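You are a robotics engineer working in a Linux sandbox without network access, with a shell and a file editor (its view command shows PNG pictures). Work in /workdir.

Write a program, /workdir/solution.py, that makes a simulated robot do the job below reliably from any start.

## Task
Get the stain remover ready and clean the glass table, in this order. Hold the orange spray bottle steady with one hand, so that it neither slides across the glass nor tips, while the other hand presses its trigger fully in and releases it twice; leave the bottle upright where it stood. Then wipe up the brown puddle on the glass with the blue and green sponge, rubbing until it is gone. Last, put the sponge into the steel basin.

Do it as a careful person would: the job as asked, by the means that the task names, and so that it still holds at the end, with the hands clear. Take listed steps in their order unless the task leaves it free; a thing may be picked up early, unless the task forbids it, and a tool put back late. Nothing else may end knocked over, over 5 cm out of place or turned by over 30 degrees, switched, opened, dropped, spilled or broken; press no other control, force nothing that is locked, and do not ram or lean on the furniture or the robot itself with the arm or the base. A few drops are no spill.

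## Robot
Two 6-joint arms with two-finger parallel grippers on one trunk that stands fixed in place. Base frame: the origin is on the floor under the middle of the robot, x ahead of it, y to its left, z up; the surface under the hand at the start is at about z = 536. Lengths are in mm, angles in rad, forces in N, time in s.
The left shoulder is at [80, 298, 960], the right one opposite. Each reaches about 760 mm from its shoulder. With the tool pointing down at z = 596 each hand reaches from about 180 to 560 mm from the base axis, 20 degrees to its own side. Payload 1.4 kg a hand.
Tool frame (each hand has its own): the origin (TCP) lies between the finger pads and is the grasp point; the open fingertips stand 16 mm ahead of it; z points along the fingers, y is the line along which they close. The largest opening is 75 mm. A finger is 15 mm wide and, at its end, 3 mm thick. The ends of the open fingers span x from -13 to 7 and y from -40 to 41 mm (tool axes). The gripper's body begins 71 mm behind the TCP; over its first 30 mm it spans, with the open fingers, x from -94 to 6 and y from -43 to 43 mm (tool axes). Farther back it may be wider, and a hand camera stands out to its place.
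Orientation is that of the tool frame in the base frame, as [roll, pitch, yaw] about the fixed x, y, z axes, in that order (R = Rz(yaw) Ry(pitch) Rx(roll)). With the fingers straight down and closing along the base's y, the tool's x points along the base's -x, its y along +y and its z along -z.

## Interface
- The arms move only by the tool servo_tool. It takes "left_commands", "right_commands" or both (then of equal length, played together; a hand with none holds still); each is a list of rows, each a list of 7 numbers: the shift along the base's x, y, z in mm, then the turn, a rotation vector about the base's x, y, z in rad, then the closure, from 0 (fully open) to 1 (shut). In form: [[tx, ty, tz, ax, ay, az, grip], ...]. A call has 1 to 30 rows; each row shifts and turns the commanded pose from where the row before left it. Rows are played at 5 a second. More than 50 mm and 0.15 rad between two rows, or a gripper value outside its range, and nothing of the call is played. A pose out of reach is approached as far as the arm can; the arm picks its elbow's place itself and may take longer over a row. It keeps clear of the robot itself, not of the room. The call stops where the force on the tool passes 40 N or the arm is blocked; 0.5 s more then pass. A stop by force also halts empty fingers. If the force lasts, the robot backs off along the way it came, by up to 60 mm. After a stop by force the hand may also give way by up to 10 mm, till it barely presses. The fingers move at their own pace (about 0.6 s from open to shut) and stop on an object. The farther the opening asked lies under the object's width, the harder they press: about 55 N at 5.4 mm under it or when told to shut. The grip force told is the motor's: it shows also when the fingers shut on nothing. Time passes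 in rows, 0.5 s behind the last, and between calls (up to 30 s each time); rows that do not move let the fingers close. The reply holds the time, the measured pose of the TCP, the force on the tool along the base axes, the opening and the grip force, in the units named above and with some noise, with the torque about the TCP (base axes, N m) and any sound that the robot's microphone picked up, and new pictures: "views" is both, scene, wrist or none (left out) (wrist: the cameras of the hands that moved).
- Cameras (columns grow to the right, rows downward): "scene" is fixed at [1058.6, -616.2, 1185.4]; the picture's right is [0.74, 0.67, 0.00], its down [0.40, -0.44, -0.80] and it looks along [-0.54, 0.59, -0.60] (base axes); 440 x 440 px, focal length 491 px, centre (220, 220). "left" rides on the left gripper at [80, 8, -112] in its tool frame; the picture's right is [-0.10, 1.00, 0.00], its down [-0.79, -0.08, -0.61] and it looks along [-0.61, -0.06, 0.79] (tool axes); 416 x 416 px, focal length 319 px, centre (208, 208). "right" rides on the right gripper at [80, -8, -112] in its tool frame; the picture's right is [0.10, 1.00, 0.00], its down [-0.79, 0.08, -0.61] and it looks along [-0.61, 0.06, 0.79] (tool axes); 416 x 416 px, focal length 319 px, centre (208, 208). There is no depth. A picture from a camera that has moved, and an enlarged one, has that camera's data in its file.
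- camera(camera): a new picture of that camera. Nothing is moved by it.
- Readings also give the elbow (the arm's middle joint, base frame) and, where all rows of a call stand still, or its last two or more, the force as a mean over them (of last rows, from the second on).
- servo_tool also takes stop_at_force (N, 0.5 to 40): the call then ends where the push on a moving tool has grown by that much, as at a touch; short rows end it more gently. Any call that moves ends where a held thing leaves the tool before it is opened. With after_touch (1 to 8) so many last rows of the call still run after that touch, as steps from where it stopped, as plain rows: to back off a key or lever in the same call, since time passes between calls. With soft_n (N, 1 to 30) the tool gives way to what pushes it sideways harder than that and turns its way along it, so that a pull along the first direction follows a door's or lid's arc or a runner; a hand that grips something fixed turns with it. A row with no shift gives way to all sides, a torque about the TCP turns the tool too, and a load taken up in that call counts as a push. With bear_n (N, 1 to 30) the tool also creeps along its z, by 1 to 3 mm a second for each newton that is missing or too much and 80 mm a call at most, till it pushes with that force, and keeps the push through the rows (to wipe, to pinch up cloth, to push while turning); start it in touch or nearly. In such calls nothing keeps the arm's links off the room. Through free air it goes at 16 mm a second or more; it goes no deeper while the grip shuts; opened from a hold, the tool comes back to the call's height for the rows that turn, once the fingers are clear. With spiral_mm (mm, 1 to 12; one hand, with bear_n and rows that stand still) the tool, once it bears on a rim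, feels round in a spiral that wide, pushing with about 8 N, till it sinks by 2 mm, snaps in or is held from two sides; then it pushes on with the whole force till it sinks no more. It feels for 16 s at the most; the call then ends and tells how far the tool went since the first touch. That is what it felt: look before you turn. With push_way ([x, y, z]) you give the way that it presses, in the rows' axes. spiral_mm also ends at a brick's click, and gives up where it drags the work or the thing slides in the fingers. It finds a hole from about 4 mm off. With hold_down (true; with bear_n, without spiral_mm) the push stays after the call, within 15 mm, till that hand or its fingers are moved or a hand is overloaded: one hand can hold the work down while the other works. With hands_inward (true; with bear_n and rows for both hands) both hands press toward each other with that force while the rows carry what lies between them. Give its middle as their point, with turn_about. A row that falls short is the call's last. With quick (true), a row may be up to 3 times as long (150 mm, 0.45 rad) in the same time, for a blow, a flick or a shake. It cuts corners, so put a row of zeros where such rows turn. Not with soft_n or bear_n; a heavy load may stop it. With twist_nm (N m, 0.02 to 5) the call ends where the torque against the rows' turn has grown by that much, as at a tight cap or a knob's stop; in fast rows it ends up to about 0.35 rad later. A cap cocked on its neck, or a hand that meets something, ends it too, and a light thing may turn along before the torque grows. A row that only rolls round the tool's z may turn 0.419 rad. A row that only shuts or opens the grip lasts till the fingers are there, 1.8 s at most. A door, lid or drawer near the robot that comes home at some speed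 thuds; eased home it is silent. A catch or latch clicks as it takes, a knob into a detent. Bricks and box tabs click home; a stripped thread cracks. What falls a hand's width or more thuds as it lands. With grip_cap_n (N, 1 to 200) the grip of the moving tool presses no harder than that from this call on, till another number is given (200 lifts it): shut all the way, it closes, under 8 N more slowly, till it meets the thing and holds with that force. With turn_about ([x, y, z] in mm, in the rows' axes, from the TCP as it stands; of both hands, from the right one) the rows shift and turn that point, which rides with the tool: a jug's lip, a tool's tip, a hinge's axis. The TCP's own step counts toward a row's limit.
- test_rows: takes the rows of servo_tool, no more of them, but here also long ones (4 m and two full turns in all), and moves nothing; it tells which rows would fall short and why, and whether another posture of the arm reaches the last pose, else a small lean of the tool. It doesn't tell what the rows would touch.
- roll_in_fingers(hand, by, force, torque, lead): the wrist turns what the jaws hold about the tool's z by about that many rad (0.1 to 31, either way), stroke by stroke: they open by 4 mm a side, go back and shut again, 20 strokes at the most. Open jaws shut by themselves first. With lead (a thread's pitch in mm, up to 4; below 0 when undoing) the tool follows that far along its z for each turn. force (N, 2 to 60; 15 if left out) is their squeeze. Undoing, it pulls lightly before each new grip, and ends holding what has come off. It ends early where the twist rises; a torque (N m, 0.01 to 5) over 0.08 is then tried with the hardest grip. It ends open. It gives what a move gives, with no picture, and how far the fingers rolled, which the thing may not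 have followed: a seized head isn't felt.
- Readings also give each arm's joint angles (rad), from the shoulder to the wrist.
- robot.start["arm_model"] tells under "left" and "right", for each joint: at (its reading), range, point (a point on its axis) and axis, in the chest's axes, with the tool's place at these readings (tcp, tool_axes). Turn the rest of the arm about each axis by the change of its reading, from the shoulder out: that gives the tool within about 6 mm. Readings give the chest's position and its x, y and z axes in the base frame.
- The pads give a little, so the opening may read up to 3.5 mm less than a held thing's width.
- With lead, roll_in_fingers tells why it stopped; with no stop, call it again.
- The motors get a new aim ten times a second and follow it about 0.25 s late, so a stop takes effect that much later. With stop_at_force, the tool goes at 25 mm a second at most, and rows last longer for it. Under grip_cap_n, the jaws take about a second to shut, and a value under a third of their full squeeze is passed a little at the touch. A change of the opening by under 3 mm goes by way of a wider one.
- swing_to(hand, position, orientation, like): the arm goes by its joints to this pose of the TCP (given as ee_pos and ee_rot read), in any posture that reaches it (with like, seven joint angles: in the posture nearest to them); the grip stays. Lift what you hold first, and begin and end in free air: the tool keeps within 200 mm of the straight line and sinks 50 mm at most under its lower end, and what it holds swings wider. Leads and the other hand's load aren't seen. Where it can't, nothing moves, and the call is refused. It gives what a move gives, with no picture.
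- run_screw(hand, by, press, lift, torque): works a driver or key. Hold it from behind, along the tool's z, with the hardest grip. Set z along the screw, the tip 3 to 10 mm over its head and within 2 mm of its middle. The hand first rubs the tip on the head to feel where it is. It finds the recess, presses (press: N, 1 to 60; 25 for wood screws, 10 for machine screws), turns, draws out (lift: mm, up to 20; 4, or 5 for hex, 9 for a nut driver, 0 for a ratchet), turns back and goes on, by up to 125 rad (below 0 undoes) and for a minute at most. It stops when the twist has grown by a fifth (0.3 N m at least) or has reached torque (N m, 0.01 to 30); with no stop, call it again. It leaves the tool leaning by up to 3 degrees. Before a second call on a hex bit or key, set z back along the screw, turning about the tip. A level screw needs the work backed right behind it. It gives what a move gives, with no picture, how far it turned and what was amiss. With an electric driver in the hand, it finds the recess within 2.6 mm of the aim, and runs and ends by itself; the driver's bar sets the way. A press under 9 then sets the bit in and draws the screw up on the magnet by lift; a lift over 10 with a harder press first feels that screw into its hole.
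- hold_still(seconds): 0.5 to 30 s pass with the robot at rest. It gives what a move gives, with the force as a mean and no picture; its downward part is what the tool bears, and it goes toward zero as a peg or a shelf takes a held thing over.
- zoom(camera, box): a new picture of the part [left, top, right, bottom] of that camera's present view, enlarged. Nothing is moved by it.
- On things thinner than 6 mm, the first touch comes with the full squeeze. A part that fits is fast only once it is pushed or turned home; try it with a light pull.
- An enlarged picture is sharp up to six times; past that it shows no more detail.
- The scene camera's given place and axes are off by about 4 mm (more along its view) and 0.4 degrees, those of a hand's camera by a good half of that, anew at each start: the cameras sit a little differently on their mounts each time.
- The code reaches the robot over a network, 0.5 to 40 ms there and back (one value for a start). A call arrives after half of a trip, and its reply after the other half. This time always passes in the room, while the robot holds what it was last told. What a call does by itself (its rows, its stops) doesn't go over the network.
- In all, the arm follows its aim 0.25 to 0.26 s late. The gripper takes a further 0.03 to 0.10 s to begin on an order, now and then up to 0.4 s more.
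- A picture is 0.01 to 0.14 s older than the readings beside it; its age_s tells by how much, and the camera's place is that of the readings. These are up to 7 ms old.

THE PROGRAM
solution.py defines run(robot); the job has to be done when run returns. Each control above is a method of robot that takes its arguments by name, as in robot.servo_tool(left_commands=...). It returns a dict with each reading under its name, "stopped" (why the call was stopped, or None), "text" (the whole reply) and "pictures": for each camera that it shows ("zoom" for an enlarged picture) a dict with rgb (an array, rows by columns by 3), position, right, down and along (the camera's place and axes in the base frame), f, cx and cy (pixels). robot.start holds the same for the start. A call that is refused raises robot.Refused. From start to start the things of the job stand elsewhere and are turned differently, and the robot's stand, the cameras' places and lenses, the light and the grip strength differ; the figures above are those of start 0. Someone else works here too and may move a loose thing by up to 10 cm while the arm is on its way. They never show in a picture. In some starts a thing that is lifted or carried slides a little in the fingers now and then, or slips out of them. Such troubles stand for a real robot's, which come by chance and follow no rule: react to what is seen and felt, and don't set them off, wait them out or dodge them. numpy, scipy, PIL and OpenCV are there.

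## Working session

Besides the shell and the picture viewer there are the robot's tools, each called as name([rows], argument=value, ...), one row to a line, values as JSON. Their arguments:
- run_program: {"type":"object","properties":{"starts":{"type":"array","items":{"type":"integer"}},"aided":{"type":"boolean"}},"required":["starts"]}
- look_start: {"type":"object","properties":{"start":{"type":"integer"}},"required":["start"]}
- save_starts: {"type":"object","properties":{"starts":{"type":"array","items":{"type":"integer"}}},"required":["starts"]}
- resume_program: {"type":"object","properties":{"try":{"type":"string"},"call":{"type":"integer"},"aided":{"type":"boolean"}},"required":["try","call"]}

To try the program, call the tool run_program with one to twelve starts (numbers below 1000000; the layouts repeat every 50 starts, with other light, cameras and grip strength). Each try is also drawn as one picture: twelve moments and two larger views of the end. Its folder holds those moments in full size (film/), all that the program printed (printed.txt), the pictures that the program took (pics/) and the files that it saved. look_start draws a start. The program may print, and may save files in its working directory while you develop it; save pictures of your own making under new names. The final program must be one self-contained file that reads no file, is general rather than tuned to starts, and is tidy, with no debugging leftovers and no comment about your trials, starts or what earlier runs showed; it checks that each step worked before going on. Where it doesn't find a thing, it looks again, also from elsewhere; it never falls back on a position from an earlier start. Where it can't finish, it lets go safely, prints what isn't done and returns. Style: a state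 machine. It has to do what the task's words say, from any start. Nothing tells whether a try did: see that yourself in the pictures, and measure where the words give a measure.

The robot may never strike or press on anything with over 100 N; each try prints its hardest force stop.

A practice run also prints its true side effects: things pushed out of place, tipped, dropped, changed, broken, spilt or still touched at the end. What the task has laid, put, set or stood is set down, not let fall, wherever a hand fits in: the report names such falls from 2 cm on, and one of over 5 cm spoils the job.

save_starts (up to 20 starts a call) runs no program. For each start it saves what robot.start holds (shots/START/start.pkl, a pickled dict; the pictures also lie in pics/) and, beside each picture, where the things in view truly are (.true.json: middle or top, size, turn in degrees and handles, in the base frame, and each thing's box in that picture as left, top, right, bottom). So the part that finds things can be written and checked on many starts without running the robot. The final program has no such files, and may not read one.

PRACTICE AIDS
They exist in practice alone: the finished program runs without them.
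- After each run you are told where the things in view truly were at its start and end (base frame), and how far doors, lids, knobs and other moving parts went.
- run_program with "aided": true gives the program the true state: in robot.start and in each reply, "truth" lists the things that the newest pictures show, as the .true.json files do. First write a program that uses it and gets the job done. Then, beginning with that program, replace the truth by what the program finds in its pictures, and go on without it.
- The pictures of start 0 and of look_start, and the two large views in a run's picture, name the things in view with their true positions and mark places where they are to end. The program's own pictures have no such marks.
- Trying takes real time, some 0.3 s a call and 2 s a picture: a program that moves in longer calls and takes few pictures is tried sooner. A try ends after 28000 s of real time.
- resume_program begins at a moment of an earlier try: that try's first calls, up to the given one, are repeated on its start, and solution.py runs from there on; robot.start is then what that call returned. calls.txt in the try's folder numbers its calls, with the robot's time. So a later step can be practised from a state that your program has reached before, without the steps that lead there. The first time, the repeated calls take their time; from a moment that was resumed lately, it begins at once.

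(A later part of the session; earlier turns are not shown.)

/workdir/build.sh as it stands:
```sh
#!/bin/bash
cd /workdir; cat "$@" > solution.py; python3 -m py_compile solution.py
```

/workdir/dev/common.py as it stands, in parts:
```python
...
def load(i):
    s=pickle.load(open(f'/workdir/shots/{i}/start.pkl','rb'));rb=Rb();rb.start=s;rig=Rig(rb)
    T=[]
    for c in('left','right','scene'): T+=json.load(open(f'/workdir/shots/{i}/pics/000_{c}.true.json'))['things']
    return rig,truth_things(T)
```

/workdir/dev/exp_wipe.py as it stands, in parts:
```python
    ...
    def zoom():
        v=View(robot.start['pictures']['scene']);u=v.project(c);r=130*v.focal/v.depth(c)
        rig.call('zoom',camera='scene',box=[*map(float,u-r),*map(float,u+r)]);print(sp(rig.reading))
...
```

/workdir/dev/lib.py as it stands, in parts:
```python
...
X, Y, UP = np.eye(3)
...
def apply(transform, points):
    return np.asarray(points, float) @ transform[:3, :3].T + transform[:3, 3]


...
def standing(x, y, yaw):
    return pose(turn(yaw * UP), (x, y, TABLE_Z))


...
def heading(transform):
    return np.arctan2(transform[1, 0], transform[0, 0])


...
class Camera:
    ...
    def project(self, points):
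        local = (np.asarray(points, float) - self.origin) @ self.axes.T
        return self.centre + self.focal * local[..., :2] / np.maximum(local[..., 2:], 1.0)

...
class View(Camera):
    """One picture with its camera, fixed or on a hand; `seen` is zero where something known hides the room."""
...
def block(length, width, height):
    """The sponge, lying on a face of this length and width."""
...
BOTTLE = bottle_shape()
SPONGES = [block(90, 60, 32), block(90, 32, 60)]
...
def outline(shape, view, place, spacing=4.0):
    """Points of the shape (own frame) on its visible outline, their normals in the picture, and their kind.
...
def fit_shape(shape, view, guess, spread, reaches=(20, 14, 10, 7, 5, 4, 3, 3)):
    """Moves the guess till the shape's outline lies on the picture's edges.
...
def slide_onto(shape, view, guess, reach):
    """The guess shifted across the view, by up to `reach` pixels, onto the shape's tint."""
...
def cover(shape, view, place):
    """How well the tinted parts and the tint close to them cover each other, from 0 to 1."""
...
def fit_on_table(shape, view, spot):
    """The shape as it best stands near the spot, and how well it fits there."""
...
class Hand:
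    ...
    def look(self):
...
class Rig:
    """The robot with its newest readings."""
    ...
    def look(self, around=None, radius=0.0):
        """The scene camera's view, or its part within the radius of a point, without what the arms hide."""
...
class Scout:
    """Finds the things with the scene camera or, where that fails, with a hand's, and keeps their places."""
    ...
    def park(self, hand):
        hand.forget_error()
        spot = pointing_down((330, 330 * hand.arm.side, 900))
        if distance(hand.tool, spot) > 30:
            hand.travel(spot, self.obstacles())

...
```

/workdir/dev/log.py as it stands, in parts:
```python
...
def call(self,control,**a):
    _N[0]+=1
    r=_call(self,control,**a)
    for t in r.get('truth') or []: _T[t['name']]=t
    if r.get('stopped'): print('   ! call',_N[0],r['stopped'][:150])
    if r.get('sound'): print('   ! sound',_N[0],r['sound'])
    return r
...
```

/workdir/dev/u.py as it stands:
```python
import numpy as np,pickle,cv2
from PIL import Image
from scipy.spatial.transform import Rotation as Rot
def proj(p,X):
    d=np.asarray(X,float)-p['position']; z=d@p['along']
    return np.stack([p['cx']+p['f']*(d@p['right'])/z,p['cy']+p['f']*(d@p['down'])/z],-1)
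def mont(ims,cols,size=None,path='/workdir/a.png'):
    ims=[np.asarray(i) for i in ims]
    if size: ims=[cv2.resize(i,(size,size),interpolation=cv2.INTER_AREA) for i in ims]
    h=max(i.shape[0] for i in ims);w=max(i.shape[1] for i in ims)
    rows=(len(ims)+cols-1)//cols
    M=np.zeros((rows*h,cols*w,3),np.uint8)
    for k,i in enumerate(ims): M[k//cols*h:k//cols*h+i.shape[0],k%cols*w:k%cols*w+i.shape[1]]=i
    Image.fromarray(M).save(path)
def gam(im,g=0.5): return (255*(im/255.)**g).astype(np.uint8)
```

```bash
cd /workdir; cat runs/017_start0/printed.txt | cut -c1-200 | head -120; head -40 runs/017_start3/printed.txt | cut -c1-200
```

```text
[0] t=0 survey
     [4] fit orange 224 scene [414.4 559.5] 0.49
     [5] fit orange 224 scene [567.  166.6] 0.80
     [6] rim [ 728. -218.] 0.73
     [7] rim [ 728. -218.] 0.75
     [9] fit blue-green 32 scene [846.9 -95.3] 0.16
     [9] fit blue-green 60 scene [873.9 -90.3] 0.26
     [10] fit blue-green 32 scene [517.4 291.2] 0.76
     [10] fit blue-green 60 scene [550.  285.9] 0.45
    bottle [567.  166.6] err[0.3 2.1] -0d basin [ 728. -218.] err[ 5. -3.] 0d sponge [517.4 291.2] err[ 8.4 -6.8] 0d B[575.0, 165.0, 648.0] -177.0 0
[10] t=4 hold
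     [12] see right orange f0.94 c0.64 d[ 4.4  6.3 -2.4] r[2.4 1.5 1.4] rel[-147.1    1.6  229.1]
     [14] see right orange f1.00 c0.66 d[4.  2.2 0.5] r[ 2.3 -0.9  0.6] rel[-67.5   1.1 220.5]
     [20] see right orange f0.98 c0.69 d[ 0.5 -1.1  1.3] r[ 0.1 -0.   0.2] rel[-49.4  -0.5 214.5]
     [26] see right orange f1.00 c0.71 d[-0.2 -0.6  1.7] r[0.2 0.7 0.2] rel[ -9.2  -0.2 208.6]
     [32] see right orange f1.00 c0.66 d[-0.2 -0.  -0.8] r[ 0.   0.3 -0. ] rel[-11.4  -0.6 209. ]
    bottle [567.  166.6] err[0.3 1.1] -0d basin [ 728. -218.] err[ 5. -3.] 0d sponge [517.4 291.2] err[ 8.4 -6.8] 0d B[575.0, 166.0, 648.0] -177.0 0 holder right 24.0 22.1
[34] t=44 reach_trigger
     [36] see left orange f0.79 c0.74 d[-3.  -4.   3.6] r[-4.  -2.7  0.5] rel[ 12.2  60.  180.8]
     [42] see left orange f0.77 c0.72 d[0.6 2.3 0.1] r[ 0.2 -0.4  0.5] rel[  9.2  42.9 175. ]
     [44] see left orange f0.79 c0.73 d[-0.3 -1.4  1.1] r[ 0.5  0.  -0.1] rel[ 11.5  28.  166.8]
     [50] see left orange f0.83 c0.71 d[-1.1  0.5 -0.4] r[ 1.6  0.7 -0.4] rel[ 16.7   5.6 160.5]
     [56] see left orange f0.95 c0.70 d[0.2 2.6 0.7] r[ 1.1  0.7 -0. ] rel[ 15.9   4.8 161. ]
     [58] see left orange f0.90 c0.70 d[0.6 1.5 0. ] r[ 0.4  0.2 -0. ] rel[ 13.1   5.2 158.8]
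    B[575.0, 165.0, 648.0] -177.0 0
[59] t=66 pump
     trigger 48.9 42.5 61.4 49.8 20.0 [576.0, 166.0, 649.0]
     trigger 67.0 0.1 61.4 49.8 -0.0 [573.0, 170.0, 649.0]
    B[573.0, 170.0, 649.0] -177.0 1
[63] t=70 pump
     trigger 48.6 40.9 61.4 49.8 20.0 [575.0, 170.0, 649.0]
     trigger 67.4 0.0 61.4 49.8 -0.0 [573.0, 172.0, 649.0]
    B[573.0, 172.0, 649.0] -176.0 2
[67] t=74 release
     [75] fit orange 224 scene [410.6 574.2] 0.51
     [76] fit orange 224 scene [568.8 173.5] 0.81
    bottle [568.8 173.5] err[0.1 2.1] -0d basin [ 728. -218.] err[ 5. -3.] 0d sponge [517.4 291.2] err[ 8.4 -6.8] 0d B[577.0, 172.0, 648.0] -176.0 0
[76] t=92 find_puddle
    stains 6512 [416.8 148.9 536. ]
[78] t=92 pick
     [80] see left blue-green f1.00 c0.92 d[-10.9   3.8  12.4] r[-0.5  0.2 -0.8] rel[  0.8 -10.2 136. ]
     [82] see left blue-green f0.98 c0.91 d[-10.7   6.6   9.4] r[-2.6  2.3 -1. ] rel[  1.2 -13.   63.8]
     [88] see left blue-green f1.00 c0.92 d[-1.7  0.9  0.3] r[-0.4 -0.1  0.1] rel[-4.  -0.9 55.9]
     [94] see left blue-green f0.95 c0.93 d[ 0.1 -0.3 -1.6] r[ 0.3 -0.2  0.2] rel[-2.1 -1.2 23.5]
     [100] see left blue-green f0.88 c0.93 d[-1.2 -2.1 -0.8] r[ 0.2 -0.  -0.2] rel[-4.1  0.8 20.1]
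    left 37.5 8.2 shift[-0.  -0.  -7.4] twist[ 2.5 -2.  -0. ]
[103] t=121 wipe
     [105] fit orange 224 scene [ 80.4 243.2] 0.50
     [106] fit orange 224 scene [148.4 196.3] 0.42
     [107] fit orange 224 scene [569.4 172.6] 0.76
     [107] rim [ 726. -218.] 0.73
     [108] rim [ 728. -218.] 0.75
     wipe plan 1628 covered 1.0 rows 88
    B[576.0, 172.0, 648.0] -177.0 0 left 37.7 7.4 shift[-0.  -0.  -7.4] twist[ 2.5 -2.  -0. ]
[115] t=154 hand_over
     held sponge: believed [450.6  14.6 598.2] true [450.0, 18.0, 595.0]
     set down at [450.  15. 552.] tip 0 gap 171
     [124] fit blue-green 32 scene [463.7   4.2] 0.84
     [124] fit blue-green 60 scene [475.9  -7.6] 0.63
    bottle [569.4 172.6] err[1.7 1.1] 1d basin [ 728. -218.] err[ 5. -3.] 0d sponge [463.7   4.2] err[ 13.7 -11.8] 0d
[124] t=177 inspect
     lookout for 75 points
     [127] see left orange f0.92 c0.76 d[ 0.9 -8.1  1.7] r[-1.  -0.3 -1.2] rel[-247.    83.9  298.2]
     lookout for 44 points
     [130] see left orange f0.90 c0.53 d[-0.5 -6.   1.4] r[-1.  -0.4 -2.6] rel[-90.   -6.1 299.4]
    stains 0 
[131] t=190 pick
     [133] see right blue-green f1.00 c0.90 d[-24.3   9.4  13. ] r[-2.6  2.5 -1.9] rel[-44.7 -21.  128.7]
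     [135] see right blue-green f0.97 c0.91 d[-19.6   7.3   9.2] r[-0.2  4.6 -1.3] rel[-14.9 -18.4  60.3]
     [141] see right blue-green f1.00 c0.92 d[-2.3  1.6  0.4] r[-0.1  0.4  0.3] rel[-20.1  -2.1  54.7]
     [145] see right blue-green f0.98 c0.91 d[ 0.4  0.4 -0.8] r[-0.1  0.4  0.1] rel[-6.   0.9 23.6]
     [150] see right blue-green f1.00 c0.90 d[ 1.7 -1.   1.1] r[-0.2 -0.  -0.2] rel[-6.7  1.4 21.4]
     [156] see right blue-green f0.99 c0.90 d[-0.5  0.5 -0.4] r[-0.1  0.  -0.1] rel[-5.6  0.5 22.8]
   ! call 158 stopped in row 6 (right hand): the held thing left the tool; the commanded pose is now the measured one
    right 40.9 4.9 shift[-0.  -0.  -9.9] twist[ 0.6 -5.4  0. ]
Setback while picking up the sponge: the right arm stopped in row 6 (right hand): the held thing left the tool; the commanded pose is now the measured one
[161] t=223 survey
     [163] fit orange 224 scene [415.2 558.7] 0.46
     [164] fit orange 224 scene [568.5 174. ] 0.80
     [165] rim [ 728. -218.] 0.73
     [166] rim [ 728. -218.] 0.75
     [168] fit blue-green 32 scene [463.6   5. ] 0.83
     [168] fit blue-green 60 scene [475.5  -6.2] 0.63
    bottle [568.5 174. ] err[0.7 2.4] -1d basin [ 728. -218.] err[ 5. -3.] 0d sponge [463.6   5. ] err[ 13.6 -12. ] -0d B[576.0, 172.0, 648.0] -177.0 0
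[168] t=223 pick
     [170] see right blue-green f1.00 c0.91 d[-24.3   8.6  13.8] r[-2.1  3.8 -1.6] rel[-45.2 -21.8 126.6]
     [172] see right blue-green f0.98 c0.91 d[-20.9   8.3   9.6] r[-2.1  3.5 -2.2] rel[-14.6 -20.   59.8]
     [178] see right blue-green f1.00 c0.92 d[ 0.7 -0.2  0.2] r[0.8 0.6 0.3] rel[-17.8   0.   54.1]
     [184] see right blue-green f0.98 c0.92 d[-0.9  0.8 -1.2] r[0.2 0.8 0.5] rel[-5.2 -0.1 23.8]
     [186] see right blue-green f0.98 c0.91 d[ 1.7 -2.   0.4] r[ 0.3  0.3 -0. ] rel[-5.5  2.3 22.3]
     [192] see right blue-green f0.96 c0.91 d[ 0.4 -0.1 -0.2] r[ 0.1  0.  -0.1] rel[-4.2 -1.2 23.3]
    right 37.8 5.9 shift[-0.  -0.  -9.1] twist[ 0.6 -5.3  0. ]
[195] t=252 stow
     [198] fit orange 224 scene [411.6 573.8] 0.46
     [199] fit orange 224 scene [568.4 174. ] 0.79
     [199] rim [ 728. -220.] 0.69
     [200] rim [ 728. -220.] 0.72
     held sponge: believed [ 717.3 -224.2  688.9] true [728.0, -220.0, 690.0]
     set down at [ 718.9 -219.1  577.3] tip 35 gap 13
    bottle [568.4 174. ] err[0.7 2.5] -1d basin [ 728. -220.] err[ 5. -5.] 0d sponge [ 728. -218.] err[-15.  -5.] -3d
[206] t=271 verify
     [208] fit orange 224 scene [414.2 560.2] 0.50
     [209] fit orange 224 scene [568.4 174. ] 0.80
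     [209] rim [ 726. -218.] 0.76
     [210] rim [ 726. -218.] 0.77
    bottle [568.4 174. ] err[0.7 2.4] -1d basin [ 726. -218.] err[ 3. -3.] 0d sponge [ 728. -218.] err[-15.  -5.] -3d B[576.0, 172.0, 648.0] -177.0 0
The job is done.
[0] t=0 survey
     [4] fit orange 224 scene [469.3 -25.7] 0.88
     [5] rim [ 526. -340.] 0.83
     [6] rim [ 524. -338.] 0.76
     [8] fit blue-green 32 scene [555.9 195.1] 0.62
     [8] fit blue-green 60 scene [569.8 206.4] 0.71
    bottle [469.3 -25.7] err[-1.6  2.7] -1d basin [ 524. -338.] err[-6. -2.] 0d sponge [569.8 206.4] err[16.8 15.4] -0d B[479.0, -30.0, 648.0] 169.0 0
[8] t=4 hold
     [10] see right orange f0.30 c0.58 d[ -4.4  26.9 -30.8] r[ 1.6 -0.3 -1.2] rel[-84.3 -16.  342. ]
    bottle [469.3 -25.7] err[-1.6  2.7] -1d basin [ 524. -338.] err[-6. -2.] 0d sponge [569.8 206.4] err[16.8 15.4] -0d B[479.0, -30.0, 648.0] 169.0 0
Setback while taking hold of the bottle: the right hand does not see the orange thing where it was
[11] t=24 survey
     [13] fit orange 224 scene [469.2 -25.7] 0.88
     [14] rim [ 526. -340.] 0.84
     [15] rim [ 524. -338.] 0.77
     [17] fit blue-green 32 scene [555.9 195. ] 0.61
     [17] fit blue-green 60 scene [569.9 206.4] 0.72
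    bottle [469.2 -25.7] err[-1.6  2.7] -1d basin [ 524. -338.] err[-6. -2.] 0d sponge [569.9 206.4] err[16.9 15.4] 0d B[479.0, -30.0, 648.0] 169.0 0
[17] t=24 hold
     [19] see right orange f0.37 c0.57 d[ -6.1  27.2 -29.1] r[ 0.9 -0.5  0.4] rel[-80.7 -19.5 339. ]
    bottle [469.2 -25.7] err[-1.6  2.7] -1d basin [ 524. -338.] err[-6. -2.] 0d sponge [569.9 206.4] err[16.9 15.4] 0d B[479.0, -30.0, 648.0] 169.0 0
Setback while taking hold of the bottle: the right hand does not see the orange thing where it was
[20] t=33 survey
     [22] fit orange 224 scene [469.6 -25.4] 0.89
     [23] rim [ 526. -340.] 0.84
     [24] rim [ 524. -338.] 0.76
     [26] fit blue-green 32 scene [555.9 195.1] 0.61
     [26] fit blue-green 60 scene [569.6 206.3] 0.71
    bottle [469.6 -25.4] err[-1.3  3.1] -1d basin [ 524. -338.] err[-6. -2.] 0d sponge [569.6 206.3] err[16.6 15.3] -0d B[479.0, -30.0, 648.0] 169.0 0
[26] t=33 hold
     [28] see right orange f0.31 c0.57 d[ -7.5  26.8 -28.6] r[ 0.6 -0.6  0.8] rel[-79.  -20.7 338.6]
    bottle [469.6 -25.4] err[-1.3  3.1] -1d basin [ 524. -338.] err[-6. -2.] 0d sponge [569.6 206.3] err[16.6 15.3] -0d B[479.0, -30.0, 648.0] 169.0 0
Setback while taking hold of the bottle: the right hand does not see the orange thing where it was
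[29] t=43 survey
     [31] fit orange 224 scene [469.4 -25.6] 0.88
     [32] rim [ 526. -340.] 0.84
     [33] rim [ 524. -338.] 0.76
     [35] fit blue-green 32 scene [556.1 195.2] 0.62
     [35] fit blue-green 60 scene [565.8 203.8] 0.63
     [36] fit blue-green 32 scene [792.8 138.3] 0.27
```

View /workdir/runs/017_start0/film.png

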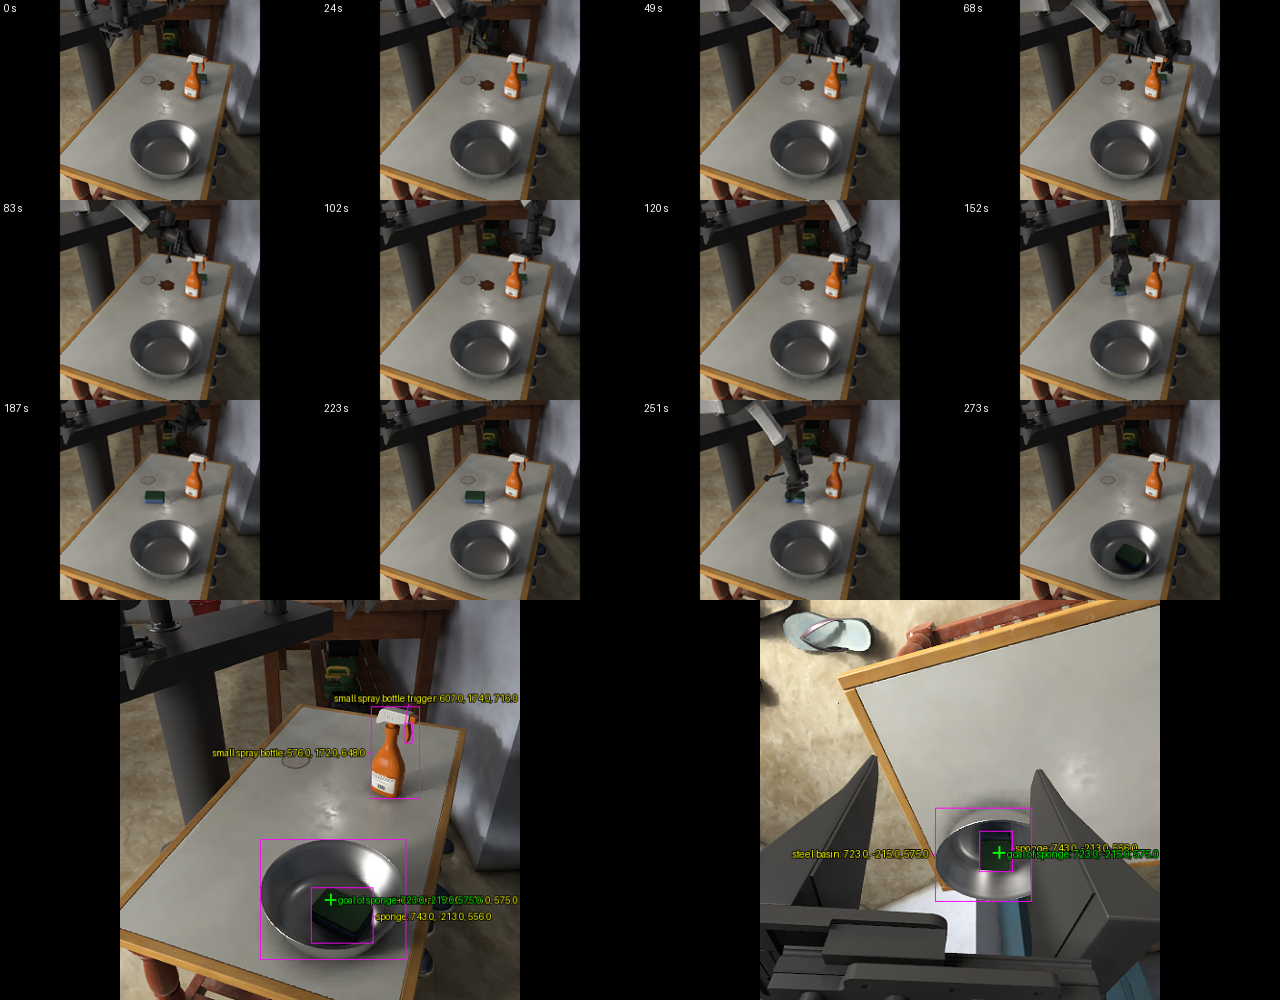

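View /workdir/runs/017_start3/film.png

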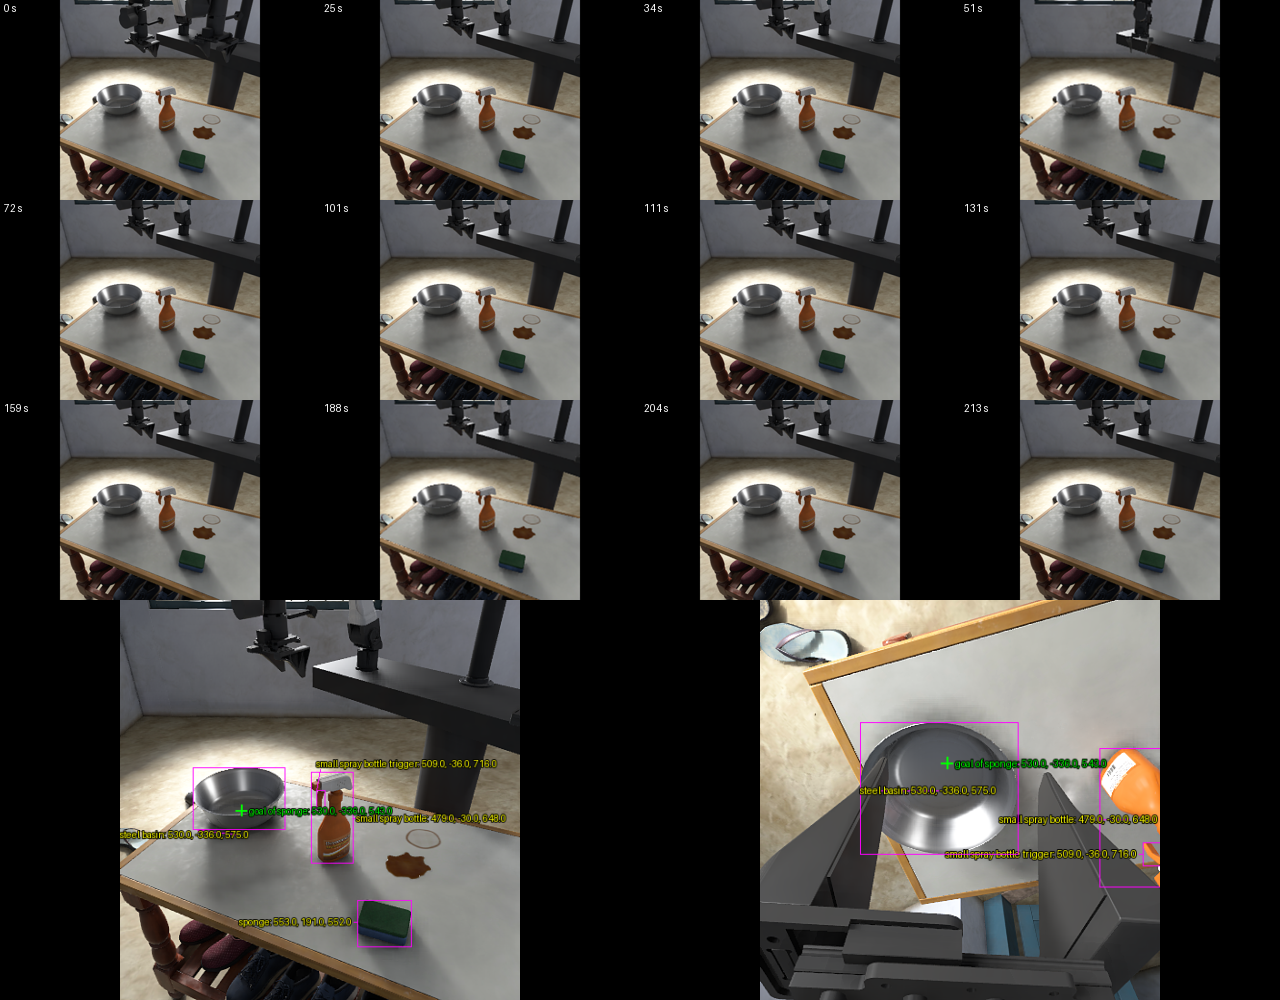

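```bash
cd /workdir; ls runs/017_start3/pics | grep png | head -12; cat runs/017_start3/pics/010_right.json; python3 - <<'EOF'
import sys;sys.path.insert(0,'dev')
from common import *
def pic(run,name):
    j=json.load(open(f'/workdir/runs/{run}/pics/{name}.json'));j['rgb']=np.array(Image.open(f'/workdir/runs/{run}/pics/{name}.png').convert('RGB'));return j
import glob
ims=[]
for run,n in(('017_start3','008'),('017_start3','010'),('017_start0','124'),('017_start0','125')):
    f=glob.glob(f'/workdir/runs/{run}/pics/{n}*.png')[0];rgb=np.array(Image.open(f).convert('RGB'))
    ims.append(gam(rgb,.75))
    p=dict(rgb=rgb,right=X,down=Y,along=UP,position=X,f=1,cx=0,cy=0);v=View(p)
    ims.append((np.dstack([v.tints['orange'],v.tints['blue-green'],0*v.seen])*255).astype(np.uint8))
mont(ims,4,400)
EOF
```

```text
000_left.png
000_right.png
000_scene.png
003_scene.png
004_zoom.png
005_scene.png
006_zoom.png
007_scene.png
008_zoom.png
011_right.png
013_scene.png
014_zoom.pngcat: runs/017_start3/pics/010_right.json: No such file or directory
Traceback (most recent call last):
  File "<stdin>", line 8, in <module>
IndexError: list index out of range
```

View /workdir/a.png

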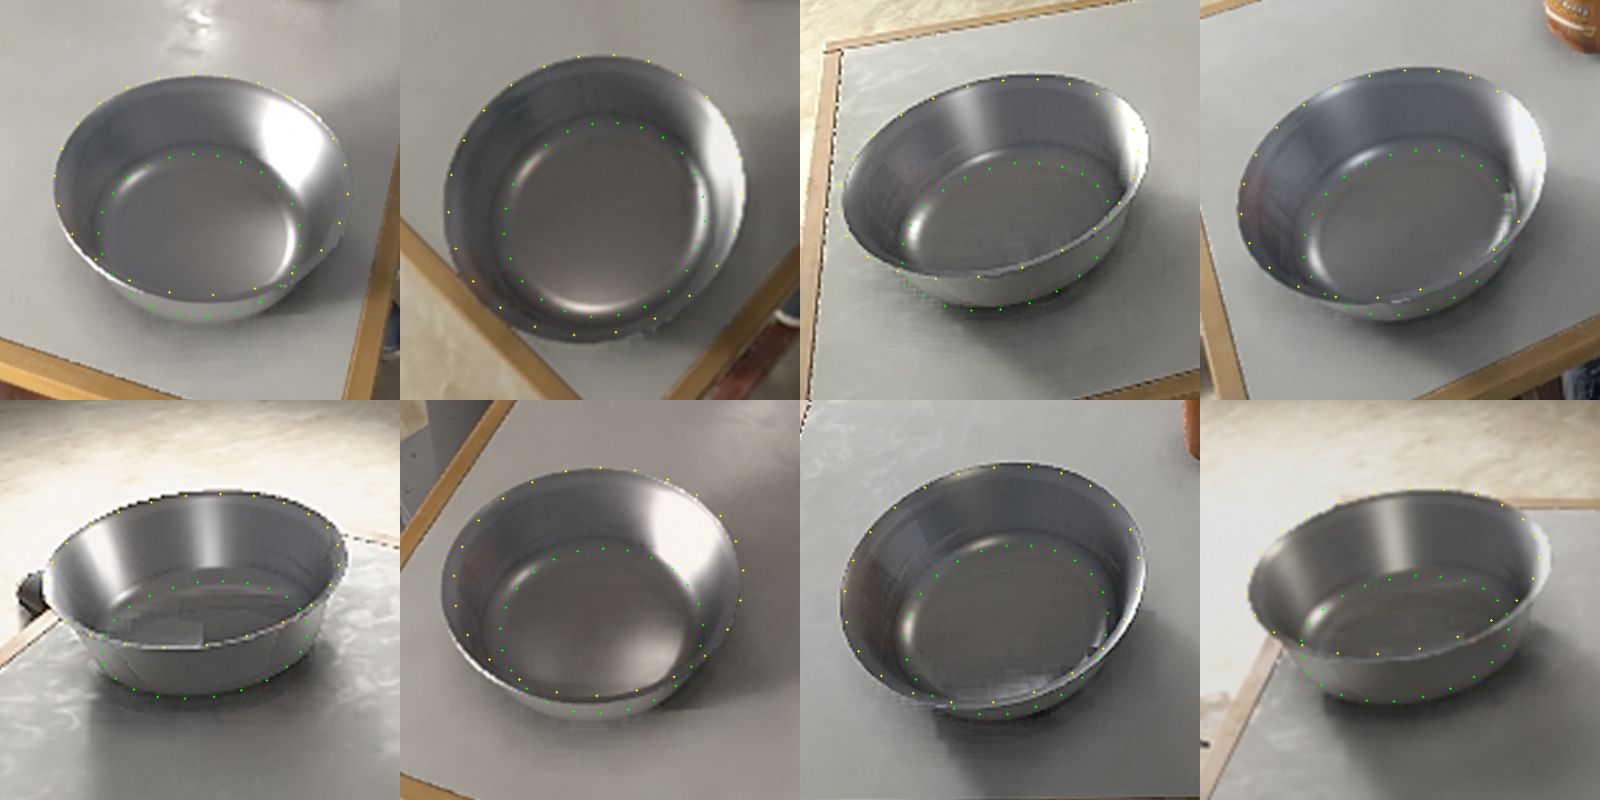

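```bash
cd /workdir; ls runs/017_start0/pics | grep png | tr '\n' ' '; cat runs/017_start3/pics/011_right.json; python3 - <<'EOF'
import sys;sys.path.insert(0,'dev')
from common import *
import glob
ims=[]
z=sorted(glob.glob('/workdir/runs/017_start0/pics/*zoom.png'))
for f in ['/workdir/runs/017_start3/pics/008_zoom.png','/workdir/runs/017_start3/pics/011_right.png',z[12],z[13]]:
    rgb=np.array(Image.open(f).convert('RGB'))
    ims.append(gam(rgb,.75))
    p=dict(rgb=rgb,right=X,down=Y,along=UP,position=X,f=1,cx=0,cy=0);v=View(p)
    ims.append((np.dstack([v.tints['orange'],v.tints['blue-green'],0*v.seen])*255).astype(np.uint8))
mont(ims,4,400)
EOF
```

```text
000_left.png 000_right.png 000_scene.png 003_scene.png 004_zoom.png 005_zoom.png 006_scene.png 007_zoom.png 008_scene.png 009_zoom.png 010_zoom.png 013_right.png 015_right.png 022_right.png 029_right.png 035_right.png 041_left.png 047_left.png 050_left.png 056_left.png 063_left.png 065_left.png 069_scene.png 071_scene.png 073_scene.png 075_scene.png 084_scene.png 085_zoom.png 086_zoom.png 087_scene.png 088_zoom.png 091_left.png 093_left.png 100_left.png 106_left.png 113_left.png 118_scene.png 119_zoom.png 120_zoom.png 121_zoom.png 122_zoom.png 135_left.png 142_scene.png 143_zoom.png 144_zoom.png 146_left.png 150_left.png 153_right.png 156_right.png 162_right.png 166_right.png 172_right.png 178_right.png 185_scene.png 186_zoom.png 187_zoom.png 188_scene.png 189_zoom.png 190_scene.png 191_zoom.png 193_right.png 195_right.png 202_right.png 208_right.png 210_right.png 216_right.png 222_scene.png 223_zoom.png 224_zoom.png 225_zoom.png 226_right.png 233_scene.png 234_zoom.png 235_zoom.png 236_zoom.png 237_zoom.png {"position": [246.9, 19.8, 880.9], "right": [0.1307, 0.9898, -0.0565], "down": [0.2199, 0.0265, 0.9752],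 "along": [0.9667, -0.1398, -0.2142], "f": 318.7, "cx": 208.0, "cy": 208.0, "age_s": 0.036}
```

View /workdir/a.png

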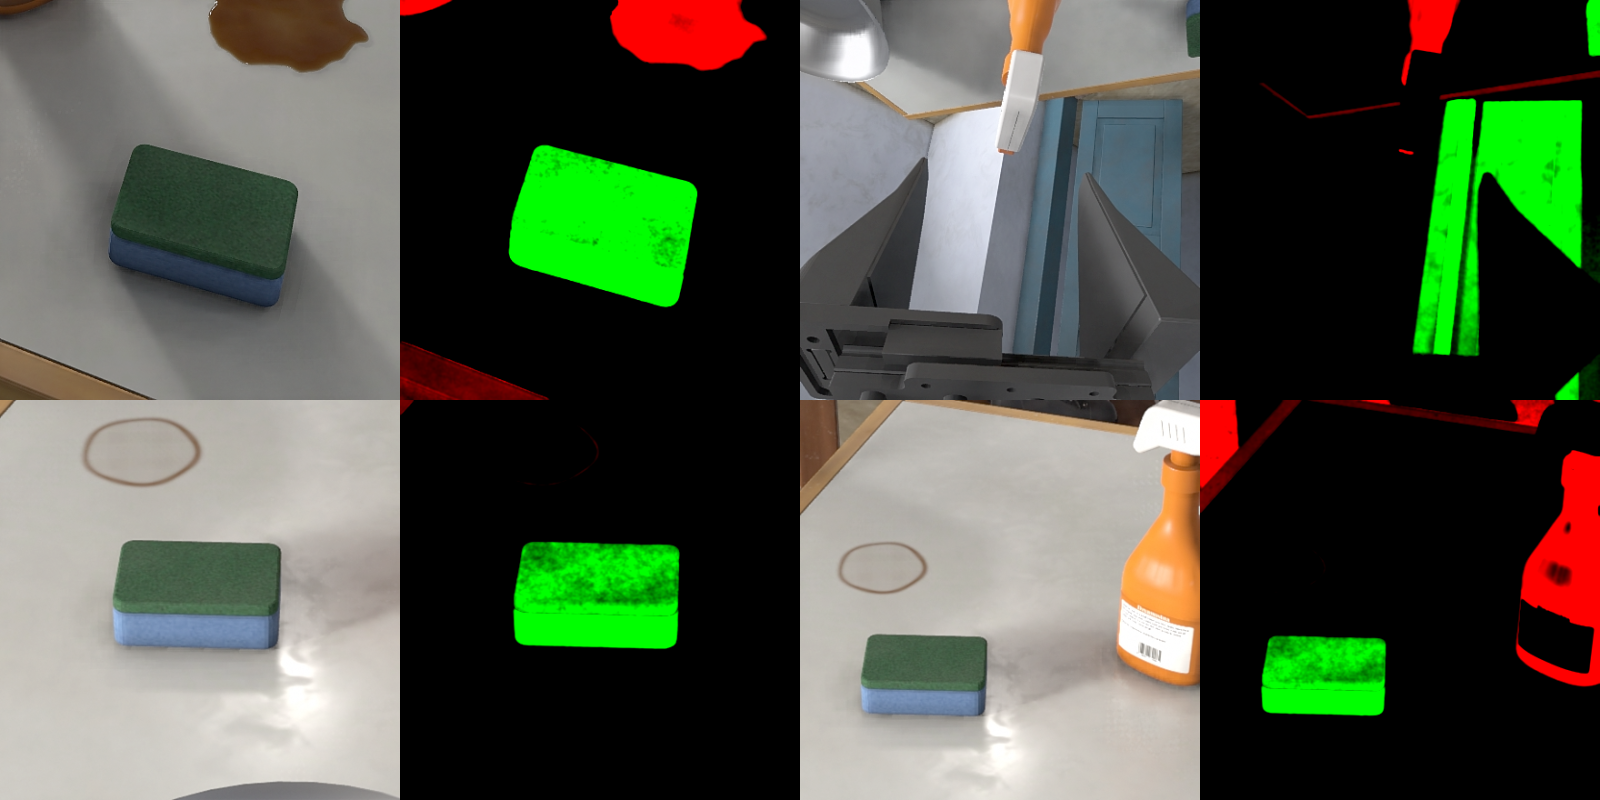

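```bash
cd /workdir; cat >> dev/common.py <<'EOF'
def pic(path):
    j=json.load(open(path[:-4]+'.json'));j['rgb']=np.array(Image.open(path).convert('RGB'));return j
def draw(rgb,v,shape,places):
    im=gam(np.asarray(rgb),.75).copy()
    for P,c in zip(places,((0,255,255),(255,0,255),(255,255,0))):
        for u in v.project(apply(P,outline(shape,v,P,3)[0])): cv2.circle(im,tuple(np.floor(u).astype(int).tolist()),0,c,-1)
    return im
EOF
cat src/[0-9]* > dev/lib.py; cd dev; cat > t.py <<'EOF'
from common import *
import lib
np.set_printoptions(precision=1)
ims=[]
p=pic('/workdir/runs/017_start3/pics/011_right.png');v=View(p);G=standing(469.3,-25.7,np.radians(348))
S=slide_onto(BOTTLE,v,G,70);sp=np.array([15,15,15,.07,.07,.1])
for g in(G,S):
    P,f=fit_shape(BOTTLE,v,g,sp);print(f,cover(BOTTLE,v,P),(P-G)[:3,3]);ims.append(draw(p['rgb'],v,BOTTLE,[g,P]))
for path,c,yaw in(('017_start3/pics/008_zoom.png',(553,191),None),('017_start0/pics/143_zoom.png',(450,16),None)):
    p=pic('/workdir/runs/'+path);v=View(p,True)
    best=[]
    th,_=fit_on_table(SPONGES[0],v,np.array([*c,536.]))
    for L,W,H in itertools.product((90,92,94),(60,62,64),(30,32,34)):
        sh=block(L,W,H);P,f=fit_shape(sh,v,standing(*c,heading(th.place)),np.array([12,12,.1,.002,.002,.1]))
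        best.append((round(f+cover(sh,v,P),3),L,W,H,P[:2,3]))
    for b in sorted(best,key=lambda b:-b[0])[:5]: print(b)
    P,f=fit_shape(SPONGES[0],v,standing(*c,heading(th.place)),np.array([12,12,.1,.002,.002,.1]));ims.append(draw(p['rgb'],v,SPONGES[0],[P]))
mont(ims,2,700)
EOF
python3 t.py
```

```text
0.12727272727272726 0.06402669847011566 [ 2.4 -1.6  1. ]
0.3 0.5857923030853271 [ -3.2  35.6 -29.6]
(1.874, 94, 64, 34, array([554.1, 196.3]))
(1.783, 94, 64, 32, array([553.1, 195.9]))
(1.782, 94, 62, 34, array([554.3, 195.9]))
(1.72, 92, 64, 34, array([553.6, 197.3]))
(1.718, 92, 64, 32, array([552.5, 196.9]))
(1.847, 92, 60, 32, array([457.5,  11.4]))
(1.84, 92, 62, 32, array([457.5,  11.5]))
(1.836, 94, 64, 30, array([456.4,  12.5]))
(1.831, 92, 60, 34, array([458.5,  10.6]))
(1.825, 94, 62, 30, array([456.3,  12.6]))
```

View /workdir/a.png

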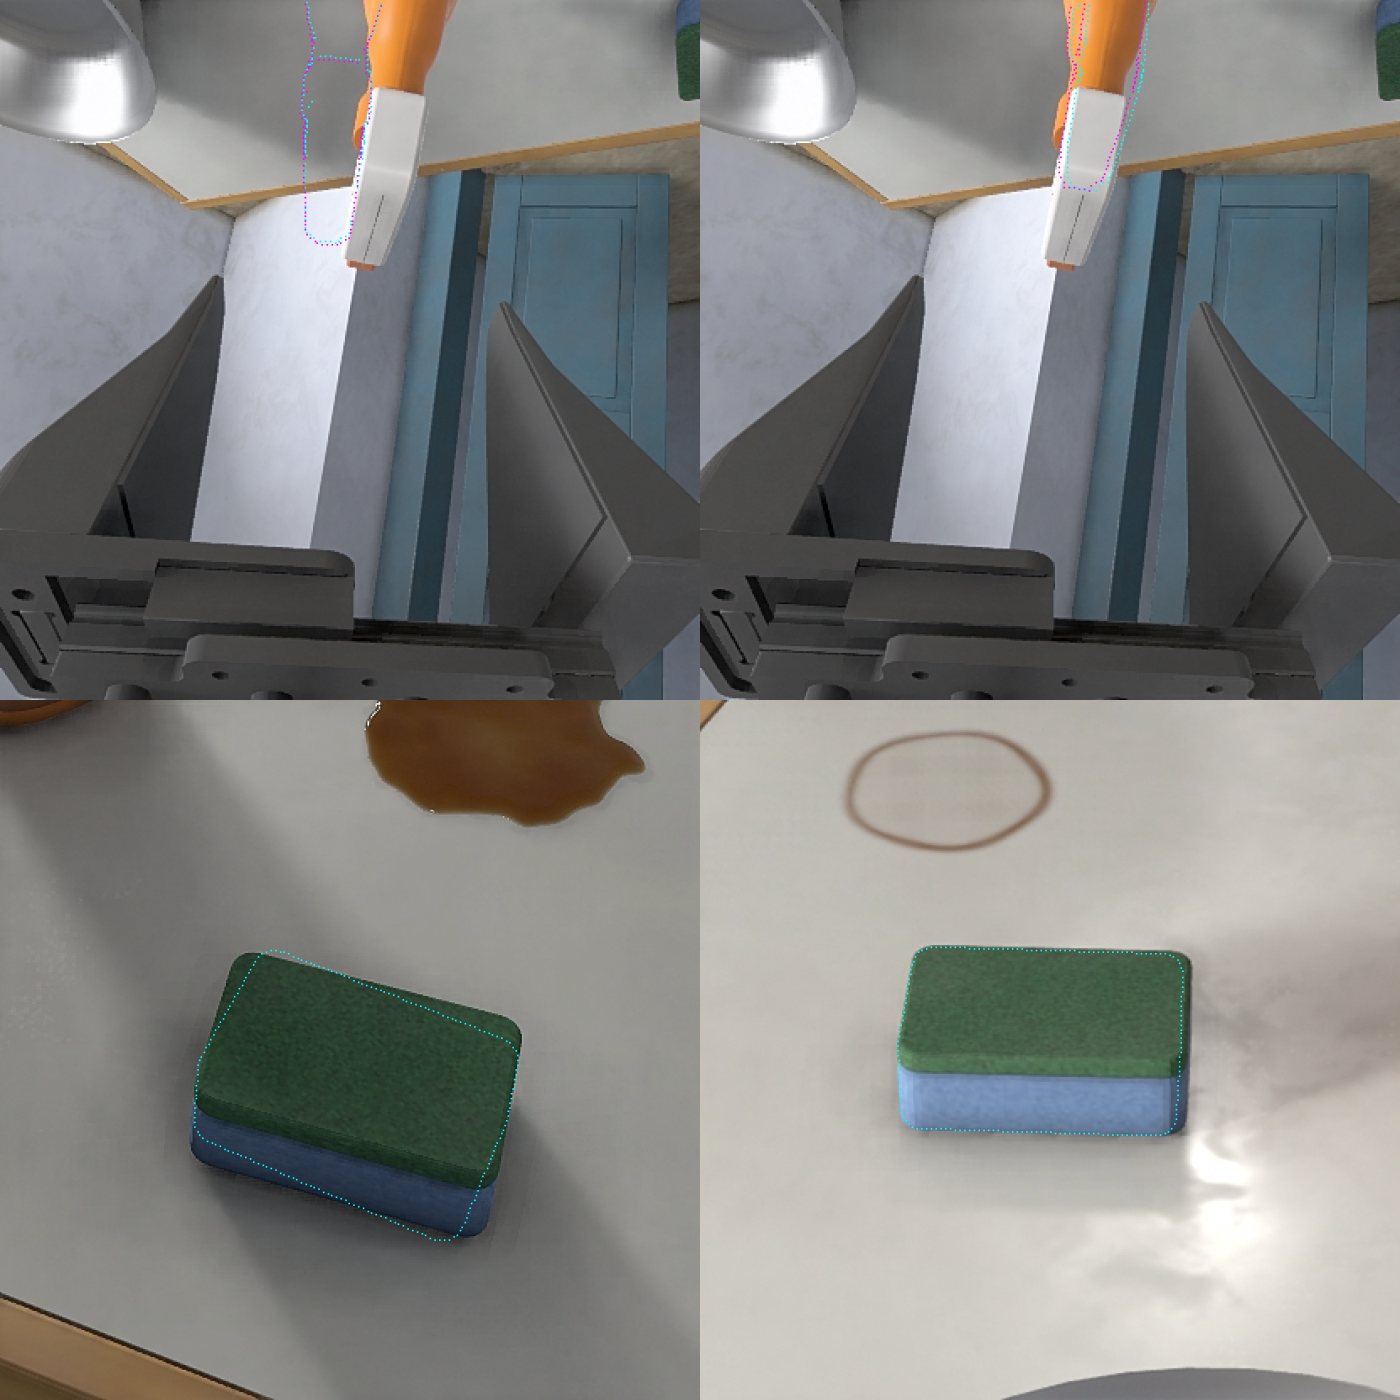

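```bash
cd /workdir; cat > dev/exp_zoom.py <<'EOF'


import pickle
def run(robot):
    rig=Rig(robot);sc=Scout(rig)
    for h in rig.hands: sc.park(h)
    r=rig.call('camera',camera='scene');T={t['name']:t for t in robot.start['truth']+r['truth']}
    out={'scene':r['pictures']['scene'],'truth':list(T.values()),'reading':{k:v for k,v in rig.reading.items() if k!='pictures'}}
    for n,k,rad,z in(('small spray bottle','bottle',182,686),('sponge','sponge',115,552),('steel basin','basin',190,613)):
        if n in T: rig.look(np.array([*T[n]['centre'][:2],z],float),rad);out[k]=rig.reading['pictures']['zoom']
    pickle.dump(out,open('zoom.pkl','wb'))
EOF
./build.sh src/[0-9]* dev/exp_zoom.py
```

```text
(no output)
```

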